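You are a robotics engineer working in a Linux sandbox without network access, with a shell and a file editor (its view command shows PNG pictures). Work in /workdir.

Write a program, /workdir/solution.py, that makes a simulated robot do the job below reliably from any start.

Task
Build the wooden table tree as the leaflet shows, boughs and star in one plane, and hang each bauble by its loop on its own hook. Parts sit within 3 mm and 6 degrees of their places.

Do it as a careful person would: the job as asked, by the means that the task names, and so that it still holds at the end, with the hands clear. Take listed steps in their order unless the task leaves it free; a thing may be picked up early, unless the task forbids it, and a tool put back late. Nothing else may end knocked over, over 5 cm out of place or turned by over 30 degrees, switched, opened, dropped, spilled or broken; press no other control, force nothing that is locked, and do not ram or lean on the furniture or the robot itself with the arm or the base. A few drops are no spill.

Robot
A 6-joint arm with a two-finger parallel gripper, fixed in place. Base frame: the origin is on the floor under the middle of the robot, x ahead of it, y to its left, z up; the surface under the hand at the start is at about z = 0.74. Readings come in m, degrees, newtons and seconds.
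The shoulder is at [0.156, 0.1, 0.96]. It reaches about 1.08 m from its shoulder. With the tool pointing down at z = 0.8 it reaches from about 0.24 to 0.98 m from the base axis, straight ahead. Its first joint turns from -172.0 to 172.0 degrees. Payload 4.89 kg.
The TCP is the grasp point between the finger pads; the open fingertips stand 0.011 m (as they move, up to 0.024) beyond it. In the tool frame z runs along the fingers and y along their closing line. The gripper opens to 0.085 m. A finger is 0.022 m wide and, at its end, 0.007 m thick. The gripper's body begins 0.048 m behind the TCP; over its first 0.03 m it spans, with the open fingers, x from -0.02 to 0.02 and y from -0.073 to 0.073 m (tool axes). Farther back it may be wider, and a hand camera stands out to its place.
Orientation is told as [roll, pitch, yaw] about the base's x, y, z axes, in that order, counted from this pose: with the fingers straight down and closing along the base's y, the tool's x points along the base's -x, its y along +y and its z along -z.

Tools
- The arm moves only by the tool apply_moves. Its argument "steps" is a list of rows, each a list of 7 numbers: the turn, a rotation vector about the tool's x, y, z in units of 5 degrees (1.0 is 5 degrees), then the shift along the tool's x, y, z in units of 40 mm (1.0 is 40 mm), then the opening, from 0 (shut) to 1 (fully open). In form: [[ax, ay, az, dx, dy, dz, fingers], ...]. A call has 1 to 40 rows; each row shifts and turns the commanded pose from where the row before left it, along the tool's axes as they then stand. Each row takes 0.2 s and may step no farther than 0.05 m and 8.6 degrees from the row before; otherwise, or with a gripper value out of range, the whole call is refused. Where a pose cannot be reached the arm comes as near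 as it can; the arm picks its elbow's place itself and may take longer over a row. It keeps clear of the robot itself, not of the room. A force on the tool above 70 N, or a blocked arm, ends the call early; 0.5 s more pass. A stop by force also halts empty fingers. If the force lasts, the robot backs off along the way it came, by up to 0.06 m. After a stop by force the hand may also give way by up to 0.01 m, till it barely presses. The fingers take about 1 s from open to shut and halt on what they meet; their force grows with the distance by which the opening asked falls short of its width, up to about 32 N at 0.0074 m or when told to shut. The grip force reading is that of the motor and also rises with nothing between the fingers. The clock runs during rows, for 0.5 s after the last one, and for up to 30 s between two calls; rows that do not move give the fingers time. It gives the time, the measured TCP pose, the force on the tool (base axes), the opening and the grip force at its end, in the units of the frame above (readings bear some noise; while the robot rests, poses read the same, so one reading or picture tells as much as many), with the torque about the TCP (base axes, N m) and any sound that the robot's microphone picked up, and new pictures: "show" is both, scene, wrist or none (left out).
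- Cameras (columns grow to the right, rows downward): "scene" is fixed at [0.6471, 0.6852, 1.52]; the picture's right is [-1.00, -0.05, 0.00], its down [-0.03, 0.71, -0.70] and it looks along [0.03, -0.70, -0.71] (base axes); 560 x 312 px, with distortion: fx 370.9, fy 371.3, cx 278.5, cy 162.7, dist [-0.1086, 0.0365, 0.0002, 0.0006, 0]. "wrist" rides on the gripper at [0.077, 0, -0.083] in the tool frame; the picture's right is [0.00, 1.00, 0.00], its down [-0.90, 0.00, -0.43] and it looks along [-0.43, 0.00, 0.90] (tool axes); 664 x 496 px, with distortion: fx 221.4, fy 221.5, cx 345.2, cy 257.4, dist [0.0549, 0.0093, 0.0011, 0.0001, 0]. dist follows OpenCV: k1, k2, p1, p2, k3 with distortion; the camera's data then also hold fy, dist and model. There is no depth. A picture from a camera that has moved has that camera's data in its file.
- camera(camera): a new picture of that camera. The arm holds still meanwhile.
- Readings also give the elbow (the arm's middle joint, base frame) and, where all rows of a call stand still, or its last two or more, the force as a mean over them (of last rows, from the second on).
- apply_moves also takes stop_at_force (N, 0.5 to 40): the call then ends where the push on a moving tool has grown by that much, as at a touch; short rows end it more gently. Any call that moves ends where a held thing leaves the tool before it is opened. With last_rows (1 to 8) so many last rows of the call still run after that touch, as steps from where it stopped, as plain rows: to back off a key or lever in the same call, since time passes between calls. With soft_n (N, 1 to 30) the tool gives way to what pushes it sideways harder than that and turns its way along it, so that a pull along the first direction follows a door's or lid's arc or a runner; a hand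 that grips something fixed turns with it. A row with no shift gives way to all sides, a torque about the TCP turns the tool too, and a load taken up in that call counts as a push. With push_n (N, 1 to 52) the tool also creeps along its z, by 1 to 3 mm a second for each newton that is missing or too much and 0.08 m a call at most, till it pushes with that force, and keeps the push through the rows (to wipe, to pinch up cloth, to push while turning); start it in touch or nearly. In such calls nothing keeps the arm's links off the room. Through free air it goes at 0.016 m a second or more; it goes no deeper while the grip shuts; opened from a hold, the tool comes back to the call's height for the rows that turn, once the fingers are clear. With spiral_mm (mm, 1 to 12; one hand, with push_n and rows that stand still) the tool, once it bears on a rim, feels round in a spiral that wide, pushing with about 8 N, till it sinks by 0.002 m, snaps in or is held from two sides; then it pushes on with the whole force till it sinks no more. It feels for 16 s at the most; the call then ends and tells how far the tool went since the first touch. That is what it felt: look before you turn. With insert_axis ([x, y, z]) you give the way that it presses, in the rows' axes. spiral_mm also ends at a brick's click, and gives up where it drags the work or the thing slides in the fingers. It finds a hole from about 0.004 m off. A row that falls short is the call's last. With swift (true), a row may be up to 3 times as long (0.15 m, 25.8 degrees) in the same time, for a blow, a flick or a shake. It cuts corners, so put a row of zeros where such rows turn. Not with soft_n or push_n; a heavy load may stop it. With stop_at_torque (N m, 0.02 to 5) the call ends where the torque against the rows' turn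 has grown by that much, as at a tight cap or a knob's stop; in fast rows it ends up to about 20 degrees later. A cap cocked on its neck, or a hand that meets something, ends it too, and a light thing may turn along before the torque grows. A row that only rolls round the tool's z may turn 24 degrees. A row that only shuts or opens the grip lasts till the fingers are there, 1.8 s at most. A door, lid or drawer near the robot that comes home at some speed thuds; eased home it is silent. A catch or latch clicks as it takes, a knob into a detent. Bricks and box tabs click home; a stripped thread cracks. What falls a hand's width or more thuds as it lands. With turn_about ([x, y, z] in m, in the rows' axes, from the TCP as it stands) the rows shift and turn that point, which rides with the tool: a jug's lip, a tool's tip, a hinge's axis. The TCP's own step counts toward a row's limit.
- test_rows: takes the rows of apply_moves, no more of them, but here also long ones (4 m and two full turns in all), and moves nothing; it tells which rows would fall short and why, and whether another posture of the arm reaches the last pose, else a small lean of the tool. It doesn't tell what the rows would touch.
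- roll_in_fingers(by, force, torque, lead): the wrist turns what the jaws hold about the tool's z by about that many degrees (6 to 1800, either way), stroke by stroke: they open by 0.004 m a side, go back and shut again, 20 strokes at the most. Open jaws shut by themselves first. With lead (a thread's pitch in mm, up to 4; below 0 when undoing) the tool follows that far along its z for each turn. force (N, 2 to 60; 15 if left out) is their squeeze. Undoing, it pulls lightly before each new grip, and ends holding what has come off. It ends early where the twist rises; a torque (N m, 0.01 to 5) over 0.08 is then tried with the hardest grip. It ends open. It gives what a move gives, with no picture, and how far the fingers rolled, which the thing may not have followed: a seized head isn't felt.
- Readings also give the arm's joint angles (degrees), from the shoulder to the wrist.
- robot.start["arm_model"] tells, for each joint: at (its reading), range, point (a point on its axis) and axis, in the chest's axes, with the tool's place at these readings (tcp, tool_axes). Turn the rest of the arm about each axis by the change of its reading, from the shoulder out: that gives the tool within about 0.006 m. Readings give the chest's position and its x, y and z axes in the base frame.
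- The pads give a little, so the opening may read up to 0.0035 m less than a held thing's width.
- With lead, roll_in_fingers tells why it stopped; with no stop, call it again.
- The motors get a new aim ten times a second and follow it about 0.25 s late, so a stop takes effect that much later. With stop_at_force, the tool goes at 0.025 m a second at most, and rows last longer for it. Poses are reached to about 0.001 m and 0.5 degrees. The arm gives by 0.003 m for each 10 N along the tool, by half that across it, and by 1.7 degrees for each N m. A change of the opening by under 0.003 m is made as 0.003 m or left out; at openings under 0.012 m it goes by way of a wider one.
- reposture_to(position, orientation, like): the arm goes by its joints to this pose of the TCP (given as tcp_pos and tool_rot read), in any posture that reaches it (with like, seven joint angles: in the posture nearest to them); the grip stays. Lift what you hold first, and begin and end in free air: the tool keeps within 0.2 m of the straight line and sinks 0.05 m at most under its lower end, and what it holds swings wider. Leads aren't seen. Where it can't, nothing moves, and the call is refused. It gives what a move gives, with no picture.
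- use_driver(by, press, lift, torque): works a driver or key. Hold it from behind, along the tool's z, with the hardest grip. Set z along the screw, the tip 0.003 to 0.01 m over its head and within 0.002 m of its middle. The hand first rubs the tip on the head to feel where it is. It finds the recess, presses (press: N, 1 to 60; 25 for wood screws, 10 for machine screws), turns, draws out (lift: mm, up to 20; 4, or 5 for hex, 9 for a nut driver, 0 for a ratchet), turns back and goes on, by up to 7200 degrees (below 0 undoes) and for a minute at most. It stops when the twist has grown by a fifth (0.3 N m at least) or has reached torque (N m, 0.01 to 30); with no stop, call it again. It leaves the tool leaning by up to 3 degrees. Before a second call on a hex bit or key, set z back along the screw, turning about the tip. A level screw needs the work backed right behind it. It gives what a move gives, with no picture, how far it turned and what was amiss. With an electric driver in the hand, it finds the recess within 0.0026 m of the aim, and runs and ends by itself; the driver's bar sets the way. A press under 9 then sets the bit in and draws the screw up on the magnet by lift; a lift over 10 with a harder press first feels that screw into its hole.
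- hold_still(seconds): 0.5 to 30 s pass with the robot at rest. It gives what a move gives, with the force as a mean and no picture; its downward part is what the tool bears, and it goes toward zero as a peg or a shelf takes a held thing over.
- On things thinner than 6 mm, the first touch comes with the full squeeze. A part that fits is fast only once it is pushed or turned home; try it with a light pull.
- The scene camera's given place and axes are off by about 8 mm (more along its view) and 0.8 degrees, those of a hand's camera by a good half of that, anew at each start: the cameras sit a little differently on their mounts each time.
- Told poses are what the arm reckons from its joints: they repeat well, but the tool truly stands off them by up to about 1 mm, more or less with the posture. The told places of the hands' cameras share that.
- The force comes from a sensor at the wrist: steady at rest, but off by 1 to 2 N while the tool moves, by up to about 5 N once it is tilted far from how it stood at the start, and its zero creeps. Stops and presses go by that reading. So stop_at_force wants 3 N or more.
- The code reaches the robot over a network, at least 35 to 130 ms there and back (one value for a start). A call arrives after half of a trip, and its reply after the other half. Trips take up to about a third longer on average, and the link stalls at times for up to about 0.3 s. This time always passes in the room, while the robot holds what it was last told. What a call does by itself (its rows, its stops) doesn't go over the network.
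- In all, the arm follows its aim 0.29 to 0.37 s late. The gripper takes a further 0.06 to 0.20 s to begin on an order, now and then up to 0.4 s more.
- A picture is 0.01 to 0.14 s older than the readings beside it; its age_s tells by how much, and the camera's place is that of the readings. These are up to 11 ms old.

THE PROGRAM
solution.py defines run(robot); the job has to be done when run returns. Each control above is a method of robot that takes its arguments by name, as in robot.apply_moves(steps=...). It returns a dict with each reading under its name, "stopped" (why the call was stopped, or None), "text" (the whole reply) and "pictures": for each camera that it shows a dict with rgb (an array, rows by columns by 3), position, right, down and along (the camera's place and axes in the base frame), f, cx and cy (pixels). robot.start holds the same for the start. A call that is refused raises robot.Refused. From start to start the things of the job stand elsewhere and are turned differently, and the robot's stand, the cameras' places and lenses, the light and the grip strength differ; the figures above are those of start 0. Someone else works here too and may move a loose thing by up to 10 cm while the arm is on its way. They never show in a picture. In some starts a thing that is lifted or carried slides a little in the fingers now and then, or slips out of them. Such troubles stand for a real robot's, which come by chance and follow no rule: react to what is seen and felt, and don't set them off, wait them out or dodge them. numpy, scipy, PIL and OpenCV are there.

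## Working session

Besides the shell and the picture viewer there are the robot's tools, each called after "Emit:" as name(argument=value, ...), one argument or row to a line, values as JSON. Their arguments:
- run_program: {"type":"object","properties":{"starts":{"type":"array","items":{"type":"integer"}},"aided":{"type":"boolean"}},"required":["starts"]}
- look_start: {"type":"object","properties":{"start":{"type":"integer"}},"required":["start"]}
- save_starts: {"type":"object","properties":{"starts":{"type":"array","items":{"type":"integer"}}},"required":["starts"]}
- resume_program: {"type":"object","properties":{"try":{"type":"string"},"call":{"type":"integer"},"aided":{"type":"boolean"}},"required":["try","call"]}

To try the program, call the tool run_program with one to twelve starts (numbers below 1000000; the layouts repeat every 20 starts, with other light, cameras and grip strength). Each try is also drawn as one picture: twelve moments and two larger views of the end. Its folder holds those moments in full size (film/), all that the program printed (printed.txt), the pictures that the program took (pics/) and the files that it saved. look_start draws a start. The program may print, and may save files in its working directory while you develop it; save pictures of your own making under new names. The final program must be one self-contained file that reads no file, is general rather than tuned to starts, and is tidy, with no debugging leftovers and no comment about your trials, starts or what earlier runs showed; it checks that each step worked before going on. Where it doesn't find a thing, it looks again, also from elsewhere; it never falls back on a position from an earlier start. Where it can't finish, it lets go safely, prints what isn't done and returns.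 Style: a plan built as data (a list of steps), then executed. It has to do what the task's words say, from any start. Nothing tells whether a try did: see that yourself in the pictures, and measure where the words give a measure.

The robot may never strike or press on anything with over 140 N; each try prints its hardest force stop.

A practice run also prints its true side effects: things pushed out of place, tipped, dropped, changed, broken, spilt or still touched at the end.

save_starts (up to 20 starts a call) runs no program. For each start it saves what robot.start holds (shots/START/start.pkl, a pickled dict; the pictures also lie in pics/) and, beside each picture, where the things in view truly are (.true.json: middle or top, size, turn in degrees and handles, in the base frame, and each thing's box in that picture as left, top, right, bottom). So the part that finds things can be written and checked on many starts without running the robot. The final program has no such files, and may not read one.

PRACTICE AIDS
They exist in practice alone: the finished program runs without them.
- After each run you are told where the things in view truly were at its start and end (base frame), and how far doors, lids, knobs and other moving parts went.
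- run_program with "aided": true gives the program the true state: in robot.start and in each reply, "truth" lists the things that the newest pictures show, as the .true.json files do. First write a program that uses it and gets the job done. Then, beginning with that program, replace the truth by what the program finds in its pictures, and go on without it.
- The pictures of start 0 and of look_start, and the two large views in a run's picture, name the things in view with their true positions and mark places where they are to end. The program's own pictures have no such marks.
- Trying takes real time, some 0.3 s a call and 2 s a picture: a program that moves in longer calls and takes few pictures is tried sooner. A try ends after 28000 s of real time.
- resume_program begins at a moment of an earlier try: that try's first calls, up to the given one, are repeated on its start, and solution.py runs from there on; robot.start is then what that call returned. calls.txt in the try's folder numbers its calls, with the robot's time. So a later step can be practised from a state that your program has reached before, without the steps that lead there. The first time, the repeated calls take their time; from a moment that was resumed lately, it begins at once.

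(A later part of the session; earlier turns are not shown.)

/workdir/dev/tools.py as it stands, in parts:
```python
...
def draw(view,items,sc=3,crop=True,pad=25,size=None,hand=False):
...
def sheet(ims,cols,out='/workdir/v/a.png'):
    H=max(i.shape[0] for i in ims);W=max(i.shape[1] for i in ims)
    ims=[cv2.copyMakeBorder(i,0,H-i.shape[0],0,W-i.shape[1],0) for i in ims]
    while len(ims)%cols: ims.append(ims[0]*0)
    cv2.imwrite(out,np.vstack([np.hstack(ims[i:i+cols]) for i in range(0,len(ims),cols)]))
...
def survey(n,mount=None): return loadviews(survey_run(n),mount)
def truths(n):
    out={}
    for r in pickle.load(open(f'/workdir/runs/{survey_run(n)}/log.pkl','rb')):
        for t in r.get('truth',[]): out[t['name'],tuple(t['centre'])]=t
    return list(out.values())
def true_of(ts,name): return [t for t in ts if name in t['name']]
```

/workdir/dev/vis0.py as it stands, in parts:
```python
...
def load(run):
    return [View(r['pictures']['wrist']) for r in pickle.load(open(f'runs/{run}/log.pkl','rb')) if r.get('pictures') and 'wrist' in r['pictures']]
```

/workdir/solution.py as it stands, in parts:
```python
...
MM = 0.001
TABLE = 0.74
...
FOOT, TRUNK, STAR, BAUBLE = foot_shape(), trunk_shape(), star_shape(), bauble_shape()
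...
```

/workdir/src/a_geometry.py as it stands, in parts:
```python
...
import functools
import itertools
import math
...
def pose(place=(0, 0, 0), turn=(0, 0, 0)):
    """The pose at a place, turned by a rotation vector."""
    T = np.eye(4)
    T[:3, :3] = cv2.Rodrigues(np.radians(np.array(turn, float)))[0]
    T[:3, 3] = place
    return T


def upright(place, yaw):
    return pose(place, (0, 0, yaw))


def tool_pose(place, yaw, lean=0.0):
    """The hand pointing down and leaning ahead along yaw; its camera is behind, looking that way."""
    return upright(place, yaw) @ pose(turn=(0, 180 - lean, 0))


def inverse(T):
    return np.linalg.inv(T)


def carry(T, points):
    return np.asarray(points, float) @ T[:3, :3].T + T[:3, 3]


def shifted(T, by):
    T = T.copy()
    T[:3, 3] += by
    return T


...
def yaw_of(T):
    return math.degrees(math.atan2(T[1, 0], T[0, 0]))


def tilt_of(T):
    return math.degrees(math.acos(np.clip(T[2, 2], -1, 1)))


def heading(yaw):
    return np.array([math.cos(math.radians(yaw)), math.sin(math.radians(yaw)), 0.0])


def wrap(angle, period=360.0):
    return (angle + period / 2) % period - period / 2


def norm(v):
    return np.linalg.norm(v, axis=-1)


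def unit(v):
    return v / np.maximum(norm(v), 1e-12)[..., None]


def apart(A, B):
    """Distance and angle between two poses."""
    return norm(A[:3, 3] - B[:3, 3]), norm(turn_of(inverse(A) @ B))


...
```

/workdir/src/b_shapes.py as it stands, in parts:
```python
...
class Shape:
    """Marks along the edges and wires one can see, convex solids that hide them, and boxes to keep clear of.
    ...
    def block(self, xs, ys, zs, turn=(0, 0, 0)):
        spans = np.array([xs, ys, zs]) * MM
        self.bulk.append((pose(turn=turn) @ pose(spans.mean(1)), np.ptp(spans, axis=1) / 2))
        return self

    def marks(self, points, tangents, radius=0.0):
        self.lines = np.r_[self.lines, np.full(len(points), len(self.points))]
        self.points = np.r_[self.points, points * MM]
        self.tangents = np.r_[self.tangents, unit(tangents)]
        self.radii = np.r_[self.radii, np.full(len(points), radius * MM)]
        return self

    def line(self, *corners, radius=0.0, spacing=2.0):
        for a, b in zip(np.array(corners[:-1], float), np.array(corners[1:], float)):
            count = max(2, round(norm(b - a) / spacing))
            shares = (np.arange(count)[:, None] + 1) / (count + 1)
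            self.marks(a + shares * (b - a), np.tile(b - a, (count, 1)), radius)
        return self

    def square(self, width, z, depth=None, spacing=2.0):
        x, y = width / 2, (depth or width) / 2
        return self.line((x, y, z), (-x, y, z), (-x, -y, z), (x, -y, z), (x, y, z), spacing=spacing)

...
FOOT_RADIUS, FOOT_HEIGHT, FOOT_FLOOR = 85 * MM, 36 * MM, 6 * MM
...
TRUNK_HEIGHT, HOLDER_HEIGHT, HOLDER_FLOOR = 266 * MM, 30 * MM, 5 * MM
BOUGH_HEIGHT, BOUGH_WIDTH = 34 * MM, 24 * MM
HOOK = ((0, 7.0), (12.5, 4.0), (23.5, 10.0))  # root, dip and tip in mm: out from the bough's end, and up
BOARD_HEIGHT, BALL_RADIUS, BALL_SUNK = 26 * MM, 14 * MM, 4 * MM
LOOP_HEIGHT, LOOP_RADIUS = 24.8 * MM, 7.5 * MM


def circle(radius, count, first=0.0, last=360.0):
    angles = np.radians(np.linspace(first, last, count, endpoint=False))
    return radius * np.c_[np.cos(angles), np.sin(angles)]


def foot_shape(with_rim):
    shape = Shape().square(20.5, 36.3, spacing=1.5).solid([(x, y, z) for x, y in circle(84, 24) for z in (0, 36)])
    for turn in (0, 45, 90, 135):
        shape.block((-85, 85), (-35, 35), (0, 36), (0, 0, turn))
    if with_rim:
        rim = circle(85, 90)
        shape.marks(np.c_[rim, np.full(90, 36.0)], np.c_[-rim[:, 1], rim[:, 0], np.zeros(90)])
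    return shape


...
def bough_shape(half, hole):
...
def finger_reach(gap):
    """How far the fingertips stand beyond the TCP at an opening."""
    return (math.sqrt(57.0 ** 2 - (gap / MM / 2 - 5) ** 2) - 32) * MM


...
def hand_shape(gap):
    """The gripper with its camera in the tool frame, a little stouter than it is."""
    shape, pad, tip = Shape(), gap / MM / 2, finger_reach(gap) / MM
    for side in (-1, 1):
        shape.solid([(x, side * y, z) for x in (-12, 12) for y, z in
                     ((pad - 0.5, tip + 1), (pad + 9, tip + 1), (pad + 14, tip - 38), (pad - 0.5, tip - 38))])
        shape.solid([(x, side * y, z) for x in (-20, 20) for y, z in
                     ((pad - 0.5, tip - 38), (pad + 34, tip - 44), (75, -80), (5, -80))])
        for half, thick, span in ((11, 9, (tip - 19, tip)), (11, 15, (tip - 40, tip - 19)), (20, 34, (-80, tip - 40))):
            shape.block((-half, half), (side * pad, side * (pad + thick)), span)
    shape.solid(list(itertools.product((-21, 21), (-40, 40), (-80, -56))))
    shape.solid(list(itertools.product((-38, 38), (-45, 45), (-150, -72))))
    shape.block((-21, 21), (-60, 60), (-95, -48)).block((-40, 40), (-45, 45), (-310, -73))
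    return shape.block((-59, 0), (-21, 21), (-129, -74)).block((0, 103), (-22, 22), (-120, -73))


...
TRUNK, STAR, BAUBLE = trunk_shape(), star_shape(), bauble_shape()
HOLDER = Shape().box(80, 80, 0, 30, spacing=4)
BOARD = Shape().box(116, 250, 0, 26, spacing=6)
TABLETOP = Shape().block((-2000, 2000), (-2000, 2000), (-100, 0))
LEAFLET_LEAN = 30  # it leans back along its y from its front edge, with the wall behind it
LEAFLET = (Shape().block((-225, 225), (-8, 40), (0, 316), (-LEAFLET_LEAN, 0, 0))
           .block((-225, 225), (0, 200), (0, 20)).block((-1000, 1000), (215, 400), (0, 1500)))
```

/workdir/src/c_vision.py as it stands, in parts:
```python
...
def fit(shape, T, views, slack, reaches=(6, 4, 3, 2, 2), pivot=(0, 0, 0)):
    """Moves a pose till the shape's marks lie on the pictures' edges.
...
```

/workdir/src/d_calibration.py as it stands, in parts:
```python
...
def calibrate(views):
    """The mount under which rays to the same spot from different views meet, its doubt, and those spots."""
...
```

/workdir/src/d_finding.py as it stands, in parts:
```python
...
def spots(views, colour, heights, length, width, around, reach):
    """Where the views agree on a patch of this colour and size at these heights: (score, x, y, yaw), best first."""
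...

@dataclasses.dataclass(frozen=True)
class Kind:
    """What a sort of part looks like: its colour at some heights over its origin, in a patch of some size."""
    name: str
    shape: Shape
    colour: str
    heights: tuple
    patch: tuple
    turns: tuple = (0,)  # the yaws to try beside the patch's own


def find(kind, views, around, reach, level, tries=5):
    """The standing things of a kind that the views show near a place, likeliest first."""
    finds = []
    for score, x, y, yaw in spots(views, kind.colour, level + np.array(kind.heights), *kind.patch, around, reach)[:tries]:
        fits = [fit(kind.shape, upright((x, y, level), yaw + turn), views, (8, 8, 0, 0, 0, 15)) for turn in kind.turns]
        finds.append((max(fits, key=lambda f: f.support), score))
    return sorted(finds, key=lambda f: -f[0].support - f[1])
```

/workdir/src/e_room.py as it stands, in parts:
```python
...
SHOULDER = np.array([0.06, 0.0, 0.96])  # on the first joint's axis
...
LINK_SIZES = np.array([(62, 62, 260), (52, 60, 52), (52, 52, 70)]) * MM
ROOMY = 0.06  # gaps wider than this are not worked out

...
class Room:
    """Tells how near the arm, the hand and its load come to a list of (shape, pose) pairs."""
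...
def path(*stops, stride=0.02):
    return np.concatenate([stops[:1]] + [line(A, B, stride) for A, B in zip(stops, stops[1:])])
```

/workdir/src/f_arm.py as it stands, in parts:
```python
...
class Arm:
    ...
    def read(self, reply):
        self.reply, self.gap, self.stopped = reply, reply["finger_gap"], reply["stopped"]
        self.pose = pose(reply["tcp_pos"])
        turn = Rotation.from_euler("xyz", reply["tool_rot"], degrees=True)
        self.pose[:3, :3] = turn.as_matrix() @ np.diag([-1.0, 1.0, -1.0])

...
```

```bash
cd /workdir
python3 - <<'E'
p='/workdir/src/d_finding.py'; s=open(p).read()
s=s[:s.index('@dataclasses.dataclass')]+'''@dataclasses.dataclass(frozen=True)
class Kind:
    """A sort of part. It shows its colour at some heights over its origin, in a patch of some length and width."""
    shape: Shape
    colour: str
    heights: tuple
    patch: tuple
    turns: tuple = (0,)  # the yaws to try beside the patch's own
    period: int = 180  # the turn after which it looks the same
    width: float = 0.0  # between the fingers


def find(kind, views, around, reach, level, tries=5):
    """The likeliest thing of a kind that stands at this level near a place, or None."""
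    best, best_merit = None, 1.15
    patches = spots(views, kind.colour, level + np.array(kind.heights), *kind.patch, around, reach)
    for score, x, y, yaw in patches[:tries]:
        for turn in kind.turns:
            found = fit(kind.shape, upright((x, y, level), yaw + turn), views, (8, 8, 0, 0, 0, 15))
            if found.support + score > best_merit:
                best, best_merit = found.pose, found.support + score
    return best


def find_leaflet(points, foot):
    """The middle of the leaflet's front edge, from spots in space of which most are print on it."""
    points = points[(np.abs(points[:, 2] - TABLE - 0.14) < 0.13) & (norm(points[:, :2] - foot[:2]) < 0.6)]
    setback = (points[:, 2] - TABLE) * math.tan(math.radians(LEAFLET_LEAN))
    most, best = 30, None
    for yaw in range(360):
        ahead = points @ heading(yaw + 90) - setback
        near = np.abs(ahead[:, None] - ahead[::max(1, len(ahead) // 40)]) < 0.004
        if near.size and near.sum(0).max() > most:
            on = near[:, near.sum(0).argmax()]
            ends = np.percentile(points[on] @ heading(yaw), (1, 99))
            most, best = on.sum(), upright(ends.mean() * heading(yaw) + ahead[on].mean() * heading(yaw + 90) + TABLE * Z, yaw)
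    return best


def find_board(views, around, reach):
    """The board under which the coloured things stand as they are packed; the star is at its +y end."""
    seen = {colour: np.array(spots(views, colour, [TABLE + height], size, size, around, reach)[:10]).reshape(-1, 4)
            for colour, height, size in (("red", 0.036, 0.022), ("blue", 0.036, 0.022), ("gold", 0.07, 0.02))}
    slots = [(seen[colour], np.array([x, y, 0.0])) for colour, x, y in PACKING if colour in seen and len(seen[colour])]
    best, best_merit = None, 1.5
    for (seen_a, a), (seen_b, b) in itertools.combinations(slots, 2):
        for p, q in itertools.product(seen_a[:, 1:3], seen_b[:, 1:3]):
            if abs(norm(q - p) - norm(b - a)) < 0.008:
                yaw = math.degrees(math.atan2(*(q - p)[::-1]) - math.atan2(*(b - a)[1::-1]))
                board = upright((*p, TABLE), yaw) @ pose(-a)
                merit = sum(np.max(them[:, 0] * np.exp(-(norm(them[:, 1:3] - carry(board, slot)[:2]) / 0.01) ** 2))
                            for them, slot in slots)
                if merit > best_merit:
                    best, best_merit = board, merit
    return None if best is None else fit(BOARD, best, views, (4, 4, 0, 0, 0, 3)).pose
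'''
open(p,'w').write(s)
p='/workdir/src/b_shapes.py'; s=open(p).read()
s=s.replace('''LOOP_HEIGHT, LOOP_RADIUS = 24.8 * MM, 7.5 * MM
''','''LOOP_HEIGHT, LOOP_RADIUS = 24.8 * MM, 7.5 * MM
PACKING = [(colour, x * MM, y * MM) for colour, y in (("red", -85), ("silver", -29), ("blue", 27)) for x in (-30, 30)]
PACKING += [("gold", 0.0, 92 * MM)]  # what stands where on the board
''')
open(p,'w').write(s)
E
cat > dev/t14.py <<'E'
exec(open('dev/tools.py').read())
import time
MP=pickle.load(open('dev/mounts.pkl','rb'))
for n in range(int(sys.argv[1]),20,2):
    ts=truths(n); V=survey(n)[:5]; M,d,P=calibrate(V); V=survey(n,M)[1:5]; F=np.array(true_of(ts,'foot')[0]['centre']); t0=time.time()
    L=true_of(ts,'leaflet')[0]; LT=upright((*L['centre'][:2],TABLE),L['yaw'])@pose((0,-.0997,0)); G=find_leaflet(P,F); t1=time.time(); G2=find_leaflet(MP[n][1],F)
    B=true_of(ts,'board')[0]; BT=upright((*B['centre'][:2],TABLE),B['yaw']); H=find_board(V,F,.55)
    e=lambda A,B:'none' if B is None else f"{np.round((inverse(A)@B)[:2,3]*1000,1)} {yaw_of(inverse(A)@B):.1f}"
    print(n,e(LT,G),e(LT,G2),'board',e(BT,H),round(t1-t0,1),round(time.time()-t1,1))
E
export OMP_NUM_THREADS=1; python3 dev/t14.py 0 > /tmp/a & python3 dev/t14.py 1 > /tmp/b; wait; sort -n /tmp/a /tmp/b
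```

```text
0 [ 6.6 -0.4] -0.0 [-2.6  0.1] -0.0 board [-1.6 -0.7] -0.7 0.0 0.7
1 [5.2 0.4] 1.0 [-4.8  0.7] 1.0 board [-1.4  0.1] 0.3 0.0 0.6
2 [-2.2 -0.8] 1.0 [-6.3  0.9] -0.0 board [-1.   0.9] 0.6 0.0 0.7
3 [ 2.5 -2. ] -0.0 [-6.3 -1. ] -0.0 board [-0.7 -0.5] 0.3 0.0 0.7
4 [-1.3 -0.3] -0.0 [-3.2  0.1] -0.0 board [0.7 2. ] 0.5 0.0 0.7
5 [-1.1 -0.6] 0.0 [-5.3 -0.7] 0.0 board [-1.   0.4] -0.0 0.0 0.7
6 [ 1.1 -2.1] -0.0 [-6.  -0.5] -0.0 board [0.5 0.1] -0.2 0.0 0.6
7 [-1.6 -0.6] -0.0 [-1.6 -0.1] -0.0 board [-0.9 -0.2] 0.1 0.0 0.7
8 [13.2 -0.1] 0.0 [-4.7  0.1] 0.0 board [-1.4  0.6] 0.2 0.0 0.7
9 [ 1.6 -0.8] -0.0 [-7.   0.3] -0.0 board [-1.4 -0.5] 0.4 0.0 0.7
10 [-18.8  -2.4] 1.0 [-10.6  -0.7] 1.0 board [-1.2  1.1] 0.3 0.0 0.6
11 [-9.  -0.9] 0.0 [-7.4 -0.4] 0.0 board [-2.   0.5] -0.0 0.0 0.7
12 [20.3 -1.7] 0.0 [-0.6  0.1] 0.0 board [2.5 1. ] -0.2 0.0 0.7
13 [-0.3 -0.2] -0.0 [-1.1  0.4] -0.0 board [0.5 0.1] -0.2 0.0 0.7
14 [ 0.6 -0.7] -0.0 [-1.4 -0.2] -0.0 board [0.1 1.2] -0.2 0.0 0.7
15 [-5.6 -0. ] 1.0 [-2.5 -0.4] -0.0 board [-0.6  1.7] -0.2 0.0 0.7
16 [-5.9 -2.7] -0.0 [-6.6 -1.1] -0.0 board [ 0.1 -0.8] 0.5 0.0 0.6
17 [-46.3  -5.3] -3.0 [-11.  -0.] 0.0 board [ 3.2 -0.4] 0.2 0.0 0.7
18 [ 5.9 -0. ] -0.0 [-11.    0.2] -0.0 board [-1.2 -0.4] 0.3 0.0 0.7
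19 [-8.2  1.8] -1.0 [-4.5  1.1] 0.0 board [-0.5  1.6] -0.1 0.0 0.6
```

```bash
cd /workdir; cat > dev/t15.py <<'E'
exec(open('dev/tools.py').read())
MP=pickle.load(open('dev/mounts.pkl','rb'))
ims=[]
def rimshape(r,z):
    s=Shape().square(20.5, 36.3, spacing=1.5); rim=circle(r,90); return s.marks(np.c_[rim,np.full(90,z)],np.c_[-rim[:,1],rim[:,0],np.zeros(90)])
res={}
for n in (0,1,4,10):
    ts=truths(n); V=survey(n,MP[n][0])[1:]; F=true_of(ts,'foot')[0]; T=fit(FOOT_HOLE,upright((*F['centre'][:2],TABLE),F['yaw']),V,(3,3,0,0,0,3)).pose
    ims.append(draw(V[1],[(FOOT,T)],sc=3,size=400))
    for r in (82,83,84,85,86):
        for z in (32,34,36): res.setdefault((r,z),[]).append(fit(rimshape(r,z),T,V,(1,1,0,0,0,1),reaches=(2,)).support)
print({k:round(float(np.mean(v)),2) for k,v in res.items()})
ts=truths(2); V=survey(2,MP[2][0])[1:5]; S=true_of(ts,'star')[0]; T=upright((*S['centre'][:2],.766),S['yaw'])
for v in V: ims.append(draw(v,[(STAR,T)],sc=6,size=400))
sheet(ims,4)
E
python3 dev/t15.py
```

```text
{(82, 32): 0.66, (82, 34): 0.66, (82, 36): 0.68, (83, 32): 0.79, (83, 34): 0.86, (83, 36): 0.88, (84, 32): 0.74, (84, 34): 0.84, (84, 36): 0.83, (85, 32): 0.6, (85, 34): 0.62, (85, 36): 0.62, (86, 32): 0.6, (86, 34): 0.56, (86, 36): 0.5}
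```

View /workdir/v/a.png

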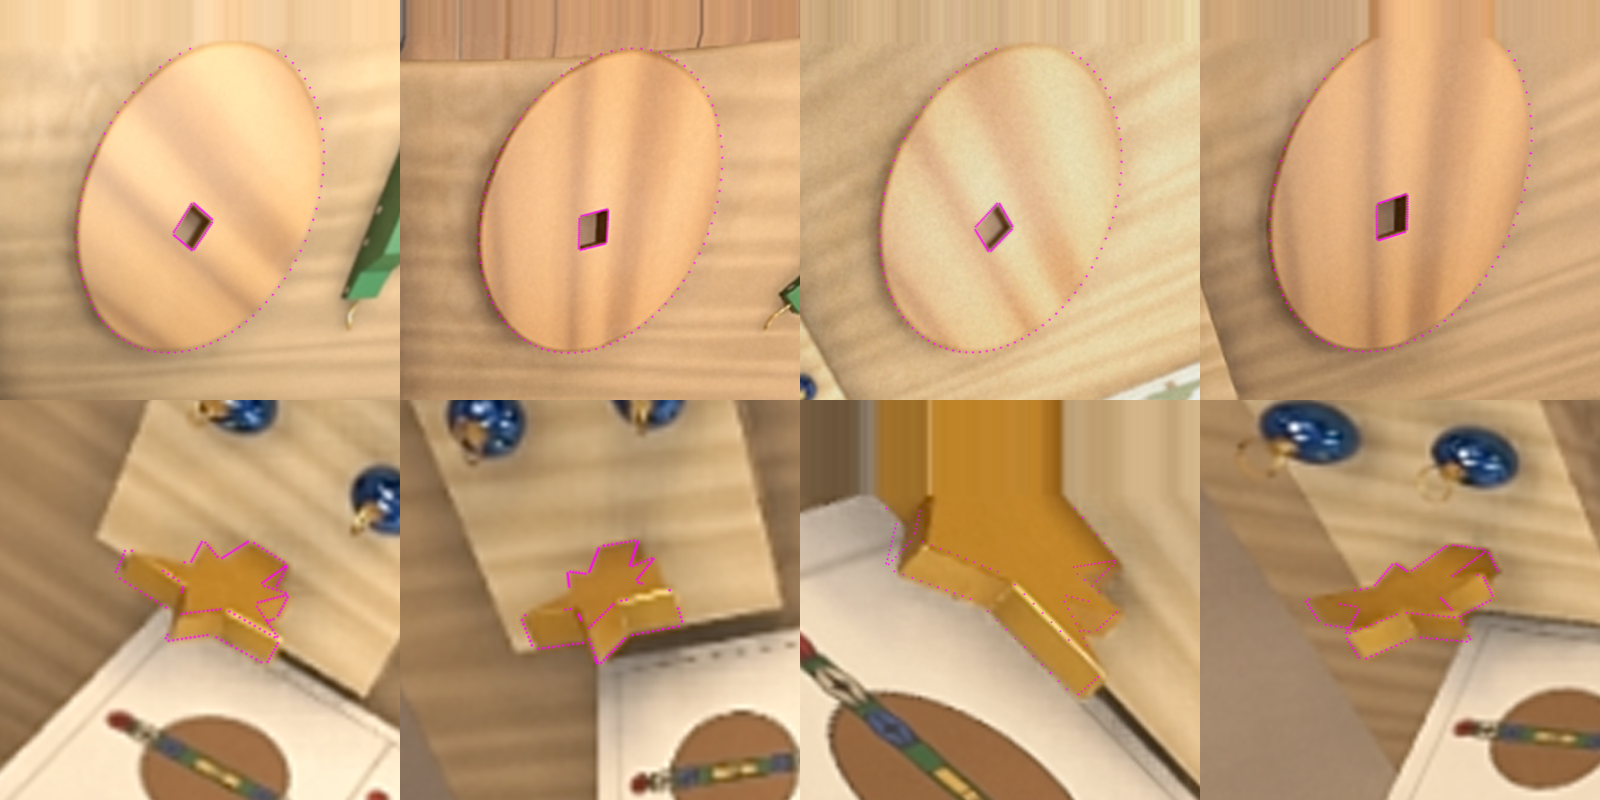

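```bash
cd /workdir; python3 - <<'E'
p='/workdir/src/b_shapes.py'; s=open(p).read()
s=s.replace("rim = circle(85, 90)\n        shape.marks(np.c_[rim, np.full(90, 36.0)]","rim = circle(83.4, 90)\n        shape.marks(np.c_[rim, np.full(90, 35.5)]").replace("for x, y in circle(84, 24) for z in (0, 36)","for x, y in circle(82, 24) for z in (0, 35.4)")
s=s.replace(".block((-40, 40), (-45, 45), (-310, -73))",".block((-42, 42), (-45, 45), (-310, -73))").replace("shape.block((-59, 0), (-21, 21), (-129, -74))","shape.block((-62, 0), (-21, 21), (-129, -73))")
open(p,'w').write(s)
p='/workdir/src/d_finding.py'; s=open(p).read()
s=s.replace("    width: float = 0.0  # between the fingers\n","    width: float = 0.0  # between the fingers\n    merit: float = 1.35  # what colour and edges must add up to\n").replace("None, 1.15","None, kind.merit")
open(p,'w').write(s)
p='/workdir/src/e_room.py'; s=open(p).read()
s+='''

def route(things, start, goal, gap, load):
    """The stops of the shortest clear way between two tool poses, or None.

    Low down it only rises from the start and sinks to the goal, since not all on the table is known.
    """
    room, lofty = Room(things), Room(things + [(TABLETOP, pose((0, 0, TABLE + CLUTTER)))])
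    nodes, columns = [start, goal], [0, 1]
    for column, end in enumerate((start, goal)):
        outward = (end[:3, 3] - SHOULDER) * (1, 1, 0)
        for base in (end, end @ pose((0, 0, -0.06)), shifted(end, -0.5 * max(norm(outward) - 0.5, 0.1) * unit(outward)),
                     shifted(end, 0.55 * unit(outward) - outward)):
            for z in [base[2, 3]] + [z for z in (0.91, 0.96, 1.03, 1.1, 1.17) if z > base[2, 3] + 0.02]:
                nodes.append(shifted(base, (z - base[2, 3]) * Z))
                columns.append(column if norm((base - end)[:2, 3]) < 0.07 else 2)
    gaps = room.gaps(nodes, gap, load)
    if min(gaps[:2]) < -0.5:
        return None

    def clear(i, j):
        poses = line(nodes[i], nodes[j])
        need = np.min([np.full(len(poses), 0.02)] + [
            gaps[k] - MM + 0.1 * np.maximum(norm((poses - nodes[k])[:, :3, 3]) - 0.06, 0) for k in (0, 1)], 0)
        distance, angle = apart(nodes[i], nodes[j])
        low = columns[i] == columns[j] < 2 or (distance < 0.12 and angle < 20 and j == 1)
        return np.all((room if low else lofty).gaps(poses, gap, load) >= need)

    queue, reached = [(0.0, 0.0, [0])], set()
    while queue:
        _, length, way = heapq.heappop(queue)
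        if way[-1] in reached or (len(way) > 1 and not clear(*way[-2:])):
            continue
        if way[-1] == 1:
            return [nodes[i] for i in way[1:]]
        reached.add(way[-1])
        for i in np.flatnonzero(gaps > min(*gaps[:2], 0.003) - MM):
            further = length + 0.03 + norm((nodes[i] - nodes[way[-1]])[:3, 3])
            heapq.heappush(queue, (further + norm((nodes[i] - goal)[:3, 3]), further, way + [i]))
    return None
'''
s=s.replace('ROOMY = 0.06','CLUTTER = 0.11  # how high the things stand that the job has no use for\nROOMY = 0.03')
open(p,'w').write(s)
p='/workdir/src/a_geometry.py'; s=open(p).read(); s=s.replace('import itertools','import heapq\nimport itertools'); open(p,'w').write(s)
E
cat > src/g_plan.py <<'E'


# ---------------------------------------------------------------- the plan

BOUGH_HALVES = {"long bough": 112, "medium bough": 80, "short bough": 48}
BAUBLE_BOUGHS = {"red": "long bough", "silver": "medium bough", "blue": "short bough"}
HANGING = HOOK[1][1] * MM + 1.9 * MM - LOOP_RADIUS - LOOP_HEIGHT  # a hung ball's height over its bough's underside

KINDS = {
    "foot": Kind(FOOT, "dark", (FOOT_HEIGHT,), (0.018, 0.018), (0, 45), 90, merit=1.45),
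    "trunk": Kind(TRUNK, "brown", (0.035, 0.055, 0.085, 0.115, 0.145), (0.014, 0.014), (0, 30, 60), 90, 0.016, 1.1),
    "star": Kind(STAR, "gold", (0.04, 0.05), (0.04, 0.014), (0, -25, 25), 180, 0.014, 1.25),
    **{name: Kind(bough_shape(half, hole), "green", (0.017,), (2 * half * MM, BOUGH_WIDTH), width=BOUGH_WIDTH)
       for (name, half), hole in zip(BOUGH_HALVES.items(), (16.8, 12.8, 8.8))},
    **{f"{colour} bauble {number}": Kind(BAUBLE, colour, (0.0,), (0.022, 0.022), (0, 60, 120), 180, 0.028, 1.0)
       for colour in BAUBLE_BOUGHS for number in (1, 2)},
}


@dataclasses.dataclass(frozen=True)
class Step:
    """Bring a part to a place in the frame of what takes it."""
    action: str
    part: str
    onto: str
    place: tuple
    rims: tuple = ()  # the heights on the way down at which it has to find its way in


PLAN = [
    Step("seat", "trunk", "foot", (0, 0, FOOT_FLOOR), (FOOT_HEIGHT,)),
    Step("seat", "long bough", "trunk", (0, 0, 82 * MM), (TRUNK_HEIGHT, 146 * MM)),
    Step("seat", "medium bough", "trunk", (0, 0, 146 * MM), (TRUNK_HEIGHT, 210 * MM)),
    Step("seat", "short bough", "trunk", (0, 0, 210 * MM), (TRUNK_HEIGHT,)),
    Step("seat", "star", "trunk", (0, 0, 210 * MM + BOUGH_HEIGHT), (TRUNK_HEIGHT,)),
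] + [
    Step("hang", f"{colour} bauble {number}", bough, (side * (BOUGH_HALVES[bough] + HOOK[1][0]) * MM, 0, HANGING))
    for colour, bough in BAUBLE_BOUGHS.items() for number, side in ((1, 1), (2, -1))
]


def grips(kind):
    """The ways to hold a part, as (cost, tool pose in the part's frame); the fingers close along its y."""
    tip = finger_reach(kind.width)
    if kind.shape is TRUNK:
        return [((lean - 48) / 15, tool_pose((0, 0, 0.115), 0, lean)) for lean in (48, 56, 64)]
    if kind.shape is STAR:
        return [(abs(lean - 25) / 20, tool_pose((0, 0, 0.056), 0, lean)) for lean in (0, 12, 25, 37, 48)]
    ways = []
    for lean in range(10, 56, 5):
        sine, cosine = math.sin(math.radians(lean)), math.cos(math.radians(lean))
        if kind.shape is BAUBLE:
            inset = (BALL_RADIUS - BALL_SUNK - 1.5 * MM) / (sine + cosine)
            ways.append((abs(lean - 28) / 15, tool_pose((0, 0, 0), 0, lean) @ pose((inset - 11 * MM, 0, inset - tip))))
        else:
            height = 2.5 * MM + tip * cosine + 11 * MM * sine
            ways += [(abs(lean - 28) / 25 + (back / 0.04) ** 2, tool_pose((-back - tip * sine, 0, height), 0, lean))
                     for back in np.arange(0, 0.6 * kind.patch[0] / 2, 0.008)]
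    return ways


def attitudes(step):
    """The ways a part may come to its place, as (cost, pose in the frame of what takes it)."""
    if step.action == "seat":
        return [(0.0, upright(step.place, yaw)) for yaw in range(0, 360, KINDS[step.part].period)]
    facing = upright(step.place, 180 * (step.place[0] > 0)) @ pose(LOOP_HEIGHT * Z)
    return [((yaw / 16) ** 2 + (pitch / 14) ** 2 + (roll / 18) ** 2,
             facing @ pose(turn=yaw * Z) @ pose(turn=roll * X) @ pose(turn=pitch * Y) @ pose(-LOOP_HEIGHT * Z))
            for yaw in (0, -12, 12, -24, 24, -35, 35) for pitch in (0, -10, 10, -20, 20) for roll in (0, -15, 15, -30, 30)]


def lead_in(step, attitude):
    """The part's poses from in front of its place into it, in the frame of what takes it."""
    if step.action == "seat":
        return [shifted(attitude, (step.rims[0] + 0.02 - step.place[2]) * Z), attitude]
    out = np.sign(step.place[0]) * X
    run, rise = (np.array(HOOK[2]) - HOOK[1]) * MM
    threaded = shifted(attitude, (LOOP_RADIUS - 1.9 * MM) * Z)
    at_tip = shifted(threaded, run * out + rise * Z)
    return [shifted(at_tip, 0.02 * out + 2 * MM * Z), at_tip, threaded, shifted(attitude, MM * Z)]


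def hover(grasp, kind):
    """Where the open hand waits before it closes in on a part."""
    return grasp @ pose((0, 0, -0.06)) if kind.shape is TRUNK else shifted(grasp, 0.05 * Z)


def backed_off(tool):
    return tool @ pose((0, 0, -0.06))


def opening_for(kind):
    return kind.width + (0.014 if kind.shape is BAUBLE else 0.02)


def best_way(step, things, stances, holds):
    """The cheapest (cost, stance, grip, attitude) that is clear from the pick-up to the retreat, or None.

    things maps names to (shape, pose); stances are the poses that the part may be taken to stand in, or None if held.
    """
    kind, frame = KINDS[step.part], things[step.onto][1]
    others = {name: thing for name, thing in things.items() if name != step.part}
    room = Room(list(others.values()))
    beside = Room([thing for name, thing in others.items() if name not in (step.onto, "foot", "holder", "short bough")
                   or name == "short bough" and step.part not in ("star", "blue bauble 1", "blue bauble 2")])
    opening = opening_for(kind)

    @functools.cache
    def can_take(i, j):
        grasp, load = stances[i] @ holds[j][1], (kind.shape, inverse(holds[j][1]))
        return (room.gaps(path(hover(grasp, kind), grasp), opening).min() > MM / 2
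                and beside.gaps(path(shifted(grasp, 0.01 * Z), shifted(grasp, 0.05 * Z)), kind.width, load).min() > MM)

    @functools.cache
    def can_bring(j, k):
        grip = holds[j][1]
        way = path(*[frame @ T @ grip for T in lead_in(step, arrivals[k][1])])
        return (room.gaps(path(way[-1], backed_off(way[-1])), opening).min() > MM
                and room.gaps(way, kind.width).min() > MM
                and beside.gaps(way, kind.width, (kind.shape, inverse(grip))).min() > MM)

    arrivals = attitudes(step)
    for cost, j, k in sorted((hold[0] + arrival[0], j, k) for j, hold in enumerate(holds) for k, arrival in enumerate(arrivals)):
        takes = [None] if stances is None else [stance for i, stance in enumerate(stances) if can_take(i, j)]
        if takes and can_bring(j, k):
            return cost, takes, holds[j][1], arrivals[k][1]
    return None
E
cat > dev/t16.py <<'E'
exec(open('dev/tools.py').read())
import time
def world(n):
    ts=truths(n); g=lambda name,z,i=0:upright((*true_of(ts,name)[i]['centre'][:2],z),true_of(ts,name)[i]['yaw'])
    W={'table':(TABLETOP,pose((0,0,TABLE))),'leaflet':(LEAFLET,g('leaflet',TABLE)@pose((0,-.0997,0))),'foot':(FOOT,g('foot',TABLE)),'board':(BOARD,g('board',TABLE)),'holder':(HOLDER,g('stepped',TABLE)),'trunk':(TRUNK,g('stepped',.745)),'star':(STAR,g('star',.766))}
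    for b in BOUGH_HALVES: W[b]=(KINDS[b].shape,g(b.split()[0],TABLE))
    for c in BAUBLE_BOUGHS:
        for i in (0,1): W[f'{c} bauble {i+1}']=(BAUBLE,g('looped '+c,.776,i))
    return W
def lean(G): return round(180-tilt_of(G))
if __name__=='__main__':
  for n in range(int(sys.argv[1]),20,2):
    for plane in (0,90):
        W=world(n); out=f'{n:2d} {plane:2d} {wrap(yaw_of(W["foot"][1])+plane-yaw_of(W["leaflet"][1]),180):4.0f} '; t0=time.time()
        for s in PLAN:
            k=KINDS[s.part]; w=best_way(s,W,[W[s.part][1]@upright((0,0,0),y) for y in range(0,360,k.period)],grips(k))
            out+=(' --      ' if w is None else f'{w[0]:4.1f}({lean(w[2])}){len(w[1])}')
            W[s.part]=(k.shape,W[s.onto][1]@upright(s.place,plane if s.part=='trunk' else 0))
        print(out,round(time.time()-t0,1))
E
export OMP_NUM_THREADS=1; python3 dev/t16.py 0 > /tmp/a & python3 dev/t16.py 1 > /tmp/b; wait; sort -n /tmp/a /tmp/b
```

```text
 0  0  -40  0.0(48)1 0.2(30)1 0.1(30)1 0.3(35)1 0.0(25)2 0.1(30)1 1.2(20)2 0.1(30)1 0.2(25)2 0.1(30)1 0.1(30)2 0.3
 0 90   50  0.0(48)1 0.2(30)1 0.1(30)1 0.1(30)1 0.0(25)2 0.1(30)2 0.1(30)2 0.1(30)1 0.1(30)2 0.1(30)1 0.1(30)2 0.2
 1  0  -70  0.0(48)2 0.2(30)1 0.1(30)2 0.1(30)1 0.0(25)2 0.5(20)1 0.5(20)1 0.1(30)1 0.1(30)2 0.1(30)2 0.1(30)2 0.2
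 1 90   20  0.0(48)2 0.2(30)1 0.1(30)2 0.1(30)1 0.0(25)2 --       0.1(30)1 0.1(30)1 0.1(30)1 0.1(30)1 0.1(30)2 0.2
 2  0   61  0.0(48)2 0.2(30)1 0.1(30)2 0.1(30)1 0.0(25)2 0.8(25)2 0.1(30)2 0.1(30)1 0.1(30)2 0.1(30)1 0.1(30)2 0.2
 2 90  -29  0.0(48)2 0.2(30)1 0.1(30)2 0.1(30)1 0.0(25)2 0.9(25)1 0.2(25)2 0.1(30)1 0.1(30)2 0.1(30)1 0.1(30)2 0.2
 3  0   61  0.0(48)2 --       0.1(30)1 0.1(30)2 0.0(25)2 0.1(30)2 7.5(35)2 0.1(30)2 0.2(25)2 0.1(30)2 0.1(30)2 3.9
 3 90  -29  0.0(48)2 --       0.1(30)1 0.1(30)2 0.0(25)1 0.1(30)2 2.0(25)2 0.1(30)2 0.5(20)2 0.1(30)1 0.2(25)2 0.7
 4  0  -69  0.0(48)2 0.2(30)2 0.1(30)1 0.1(30)1 0.0(25)2 7.6(40)1 1.2(20)2 0.7(30)1 0.1(30)2 0.7(30)1 0.1(30)2 3.3
 4 90   21  0.0(48)2 0.2(30)2 0.1(30)1 0.1(30)1 0.0(25)2 0.1(30)2 0.1(30)2 0.1(30)1 0.1(30)2 0.1(30)1 0.1(30)1 0.2
 5  0  -42  0.0(48)3 0.2(30)1 0.1(30)2 0.1(30)1 0.0(25)2 0.5(20)2 0.1(30)2 0.1(30)1 0.1(30)2 0.1(30)1 0.1(30)2 0.2
 5 90   48  0.0(48)3 0.2(30)1 0.1(30)2 0.1(30)1 0.0(25)2 0.1(30)1 0.1(30)2 0.1(30)1 0.1(30)2 0.1(30)1 0.1(30)1 0.2
 6  0   48  0.0(48)2 0.2(30)1 0.1(30)1 0.1(30)1 0.0(25)2 0.8(25)1 0.1(30)1 0.1(30)1 0.1(30)2 0.1(30)1 0.1(30)2 0.2
 6 90  -42  0.0(48)2 0.2(30)1 0.1(30)1 0.1(30)1 0.0(25)2 0.9(25)1 0.2(25)1 0.1(30)1 0.1(30)1 0.1(30)1 0.1(30)2 0.2
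 7  0  -62  0.0(48)2 0.2(30)2 0.1(30)2 0.1(30)1 0.0(25)2 0.8(25)2 2.0(25)2 0.8(25)2 0.5(20)2 0.8(25)2 0.1(30)2 0.7
 7 90   28  0.0(48)2 0.2(30)2 0.1(30)2 0.1(30)1 0.0(25)2 0.7(30)2 0.1(30)2 0.5(20)2 0.1(30)2 0.1(30)1 0.1(30)2 0.2
 8  0  -10  0.0(48)1 0.2(30)1 0.1(30)1 0.1(30)1 0.0(25)2 0.1(30)1 1.9(30)1 0.1(30)1 0.1(30)1 0.1(30)1 0.1(30)1 0.5
 8 90   80  0.0(48)1 0.2(30)1 0.1(30)1 0.3(20)1 0.0(25)2 --       0.1(30)1 7.5(35)1 0.1(30)1 0.1(30)2 0.1(30)2 5.5
 9  0   67  0.0(48)2 0.2(30)1 0.1(30)1 0.1(30)2 0.0(25)2 --       0.1(30)2 0.5(20)2 0.1(30)2 0.1(30)1 0.1(30)2 3.8
 9 90  -23  0.0(48)2 0.2(30)1 0.1(30)1 0.1(30)2 0.0(25)2 3.5(25)1 0.1(30)2 0.1(30)1 0.1(30)1 0.1(30)1 0.1(30)2 1.1
10  0   88  0.0(48)1 0.2(30)1 0.1(30)1 0.1(30)1 0.0(25)2 5.5(35)2 0.1(30)2 0.1(30)1 0.1(30)2 0.1(30)1 0.1(30)2 2.2
10 90   -2  0.0(48)1 0.2(30)1 0.1(30)1 0.1(30)1 0.0(25)2 1.1(45)2 0.6(30)2 0.1(30)1 0.1(30)2 0.1(30)1 0.1(30)1 0.3
11  0  -47  0.0(48)2 0.2(30)1 0.1(30)2 0.1(30)1 0.0(25)2 0.1(30)2 2.0(25)2 0.1(30)1 0.1(30)1 0.1(30)1 0.1(30)2 0.6
11 90   43  0.0(48)2 0.2(30)1 0.1(30)2 0.1(30)1 0.0(25)1 0.7(30)2 0.1(30)2 0.1(30)2 0.1(30)2 0.1(30)1 0.1(30)2 0.2
12  0  -35  0.0(48)2 0.2(30)1 0.1(30)1 0.1(30)1 0.0(25)2 0.1(30)2 1.2(20)2 0.1(30)1 0.1(30)2 0.1(30)1 0.1(30)2 0.3
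12 90   55  0.0(48)2 0.2(30)1 0.1(30)1 0.1(30)1 0.0(25)2 0.2(25)2 0.1(30)2 0.1(30)2 0.1(30)2 0.1(30)1 0.1(30)2 0.2
13  0   21  0.0(48)1 0.2(30)2 0.1(30)2 0.1(30)1 0.0(25)1 0.1(30)2 0.1(30)2 0.1(30)2 0.1(30)2 0.1(30)1 0.1(30)2 0.2
13 90  -69  0.0(48)1 0.2(30)2 0.1(30)2 0.1(30)1 0.0(25)2 5.1(30)1 1.2(20)2 0.7(30)1 0.1(30)2 0.7(30)1 0.1(30)2 2.2
14  0   24  0.0(48)2 0.2(30)1 0.1(30)2 0.1(30)1 0.0(25)2 0.1(30)2 0.1(30)2 0.1(30)2 0.1(30)2 0.1(30)2 0.1(30)2 0.2
14 90  -66  0.0(48)2 0.2(30)1 0.1(30)2 0.1(30)1 0.0(25)2 --       0.5(20)2 0.7(30)1 0.1(30)2 0.7(30)1 0.1(30)2 5.0
15  0  -78  0.0(48)3 0.2(30)2 0.1(30)2 0.1(25)1 0.0(25)2 1.5(25)2 1.4(25)2 1.2(35)1 0.2(25)2 1.3(30)1 0.1(30)2 0.8
15 90   12  0.0(48)3 0.2(30)2 0.1(30)2 0.1(25)1 0.0(25)2 0.7(30)1 0.1(30)2 0.6(30)1 0.1(30)1 0.1(30)1 0.1(30)1 0.2
16  0  -80  0.0(48)2 0.2(30)1 0.1(30)1 0.3(35)1 0.0(25)2 0.1(30)1 --       0.1(30)2 0.1(30)2 0.1(30)2 0.1(30)2 2.5
16 90   10  0.0(48)2 0.2(30)1 0.1(30)1 0.1(30)1 0.0(25)2 0.1(30)1 1.2(30)1 0.1(30)1 0.1(30)1 0.1(30)2 0.1(30)2 0.3
17  0   10  0.0(48)3 0.2(30)2 0.1(30)1 0.1(30)1 0.0(25)1 0.1(30)2 0.1(30)2 0.1(30)2 0.1(30)2 0.1(30)1 0.1(30)1 0.2
17 90  -80  0.0(48)3 0.2(30)2 0.1(30)1 0.1(30)1 0.0(25)1 3.4(30)2 0.2(25)2 0.1(30)2 0.1(30)2 0.1(30)1 0.1(30)1 1.2
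18  0   88  0.0(48)2 0.2(30)1 0.1(30)2 0.1(30)2 0.0(25)2 --       0.1(30)2 1.2(30)2 0.1(30)2 0.7(30)2 0.1(30)2 4.1
18 90   -2  0.0(48)2 0.2(30)1 0.1(30)2 0.1(30)2 0.0(25)2 0.6(30)2 0.1(30)2 0.6(30)1 0.1(30)1 0.1(30)1 0.1(30)1 0.2
19  0  -20  0.0(48)3 0.2(30)1 0.1(30)1 0.1(30)2 0.0(25)2 0.1(30)2 0.1(30)2 0.6(30)1 0.1(30)1 0.1(30)1 0.1(30)1 0.2
19 90   70  0.0(48)3 0.2(30)1 0.1(30)1 0.1(30)2 0.0(25)2 0.1(30)2 --       0.1(30)2 3.4(30)2 0.1(30)1 3.9(35)2 7.3
```

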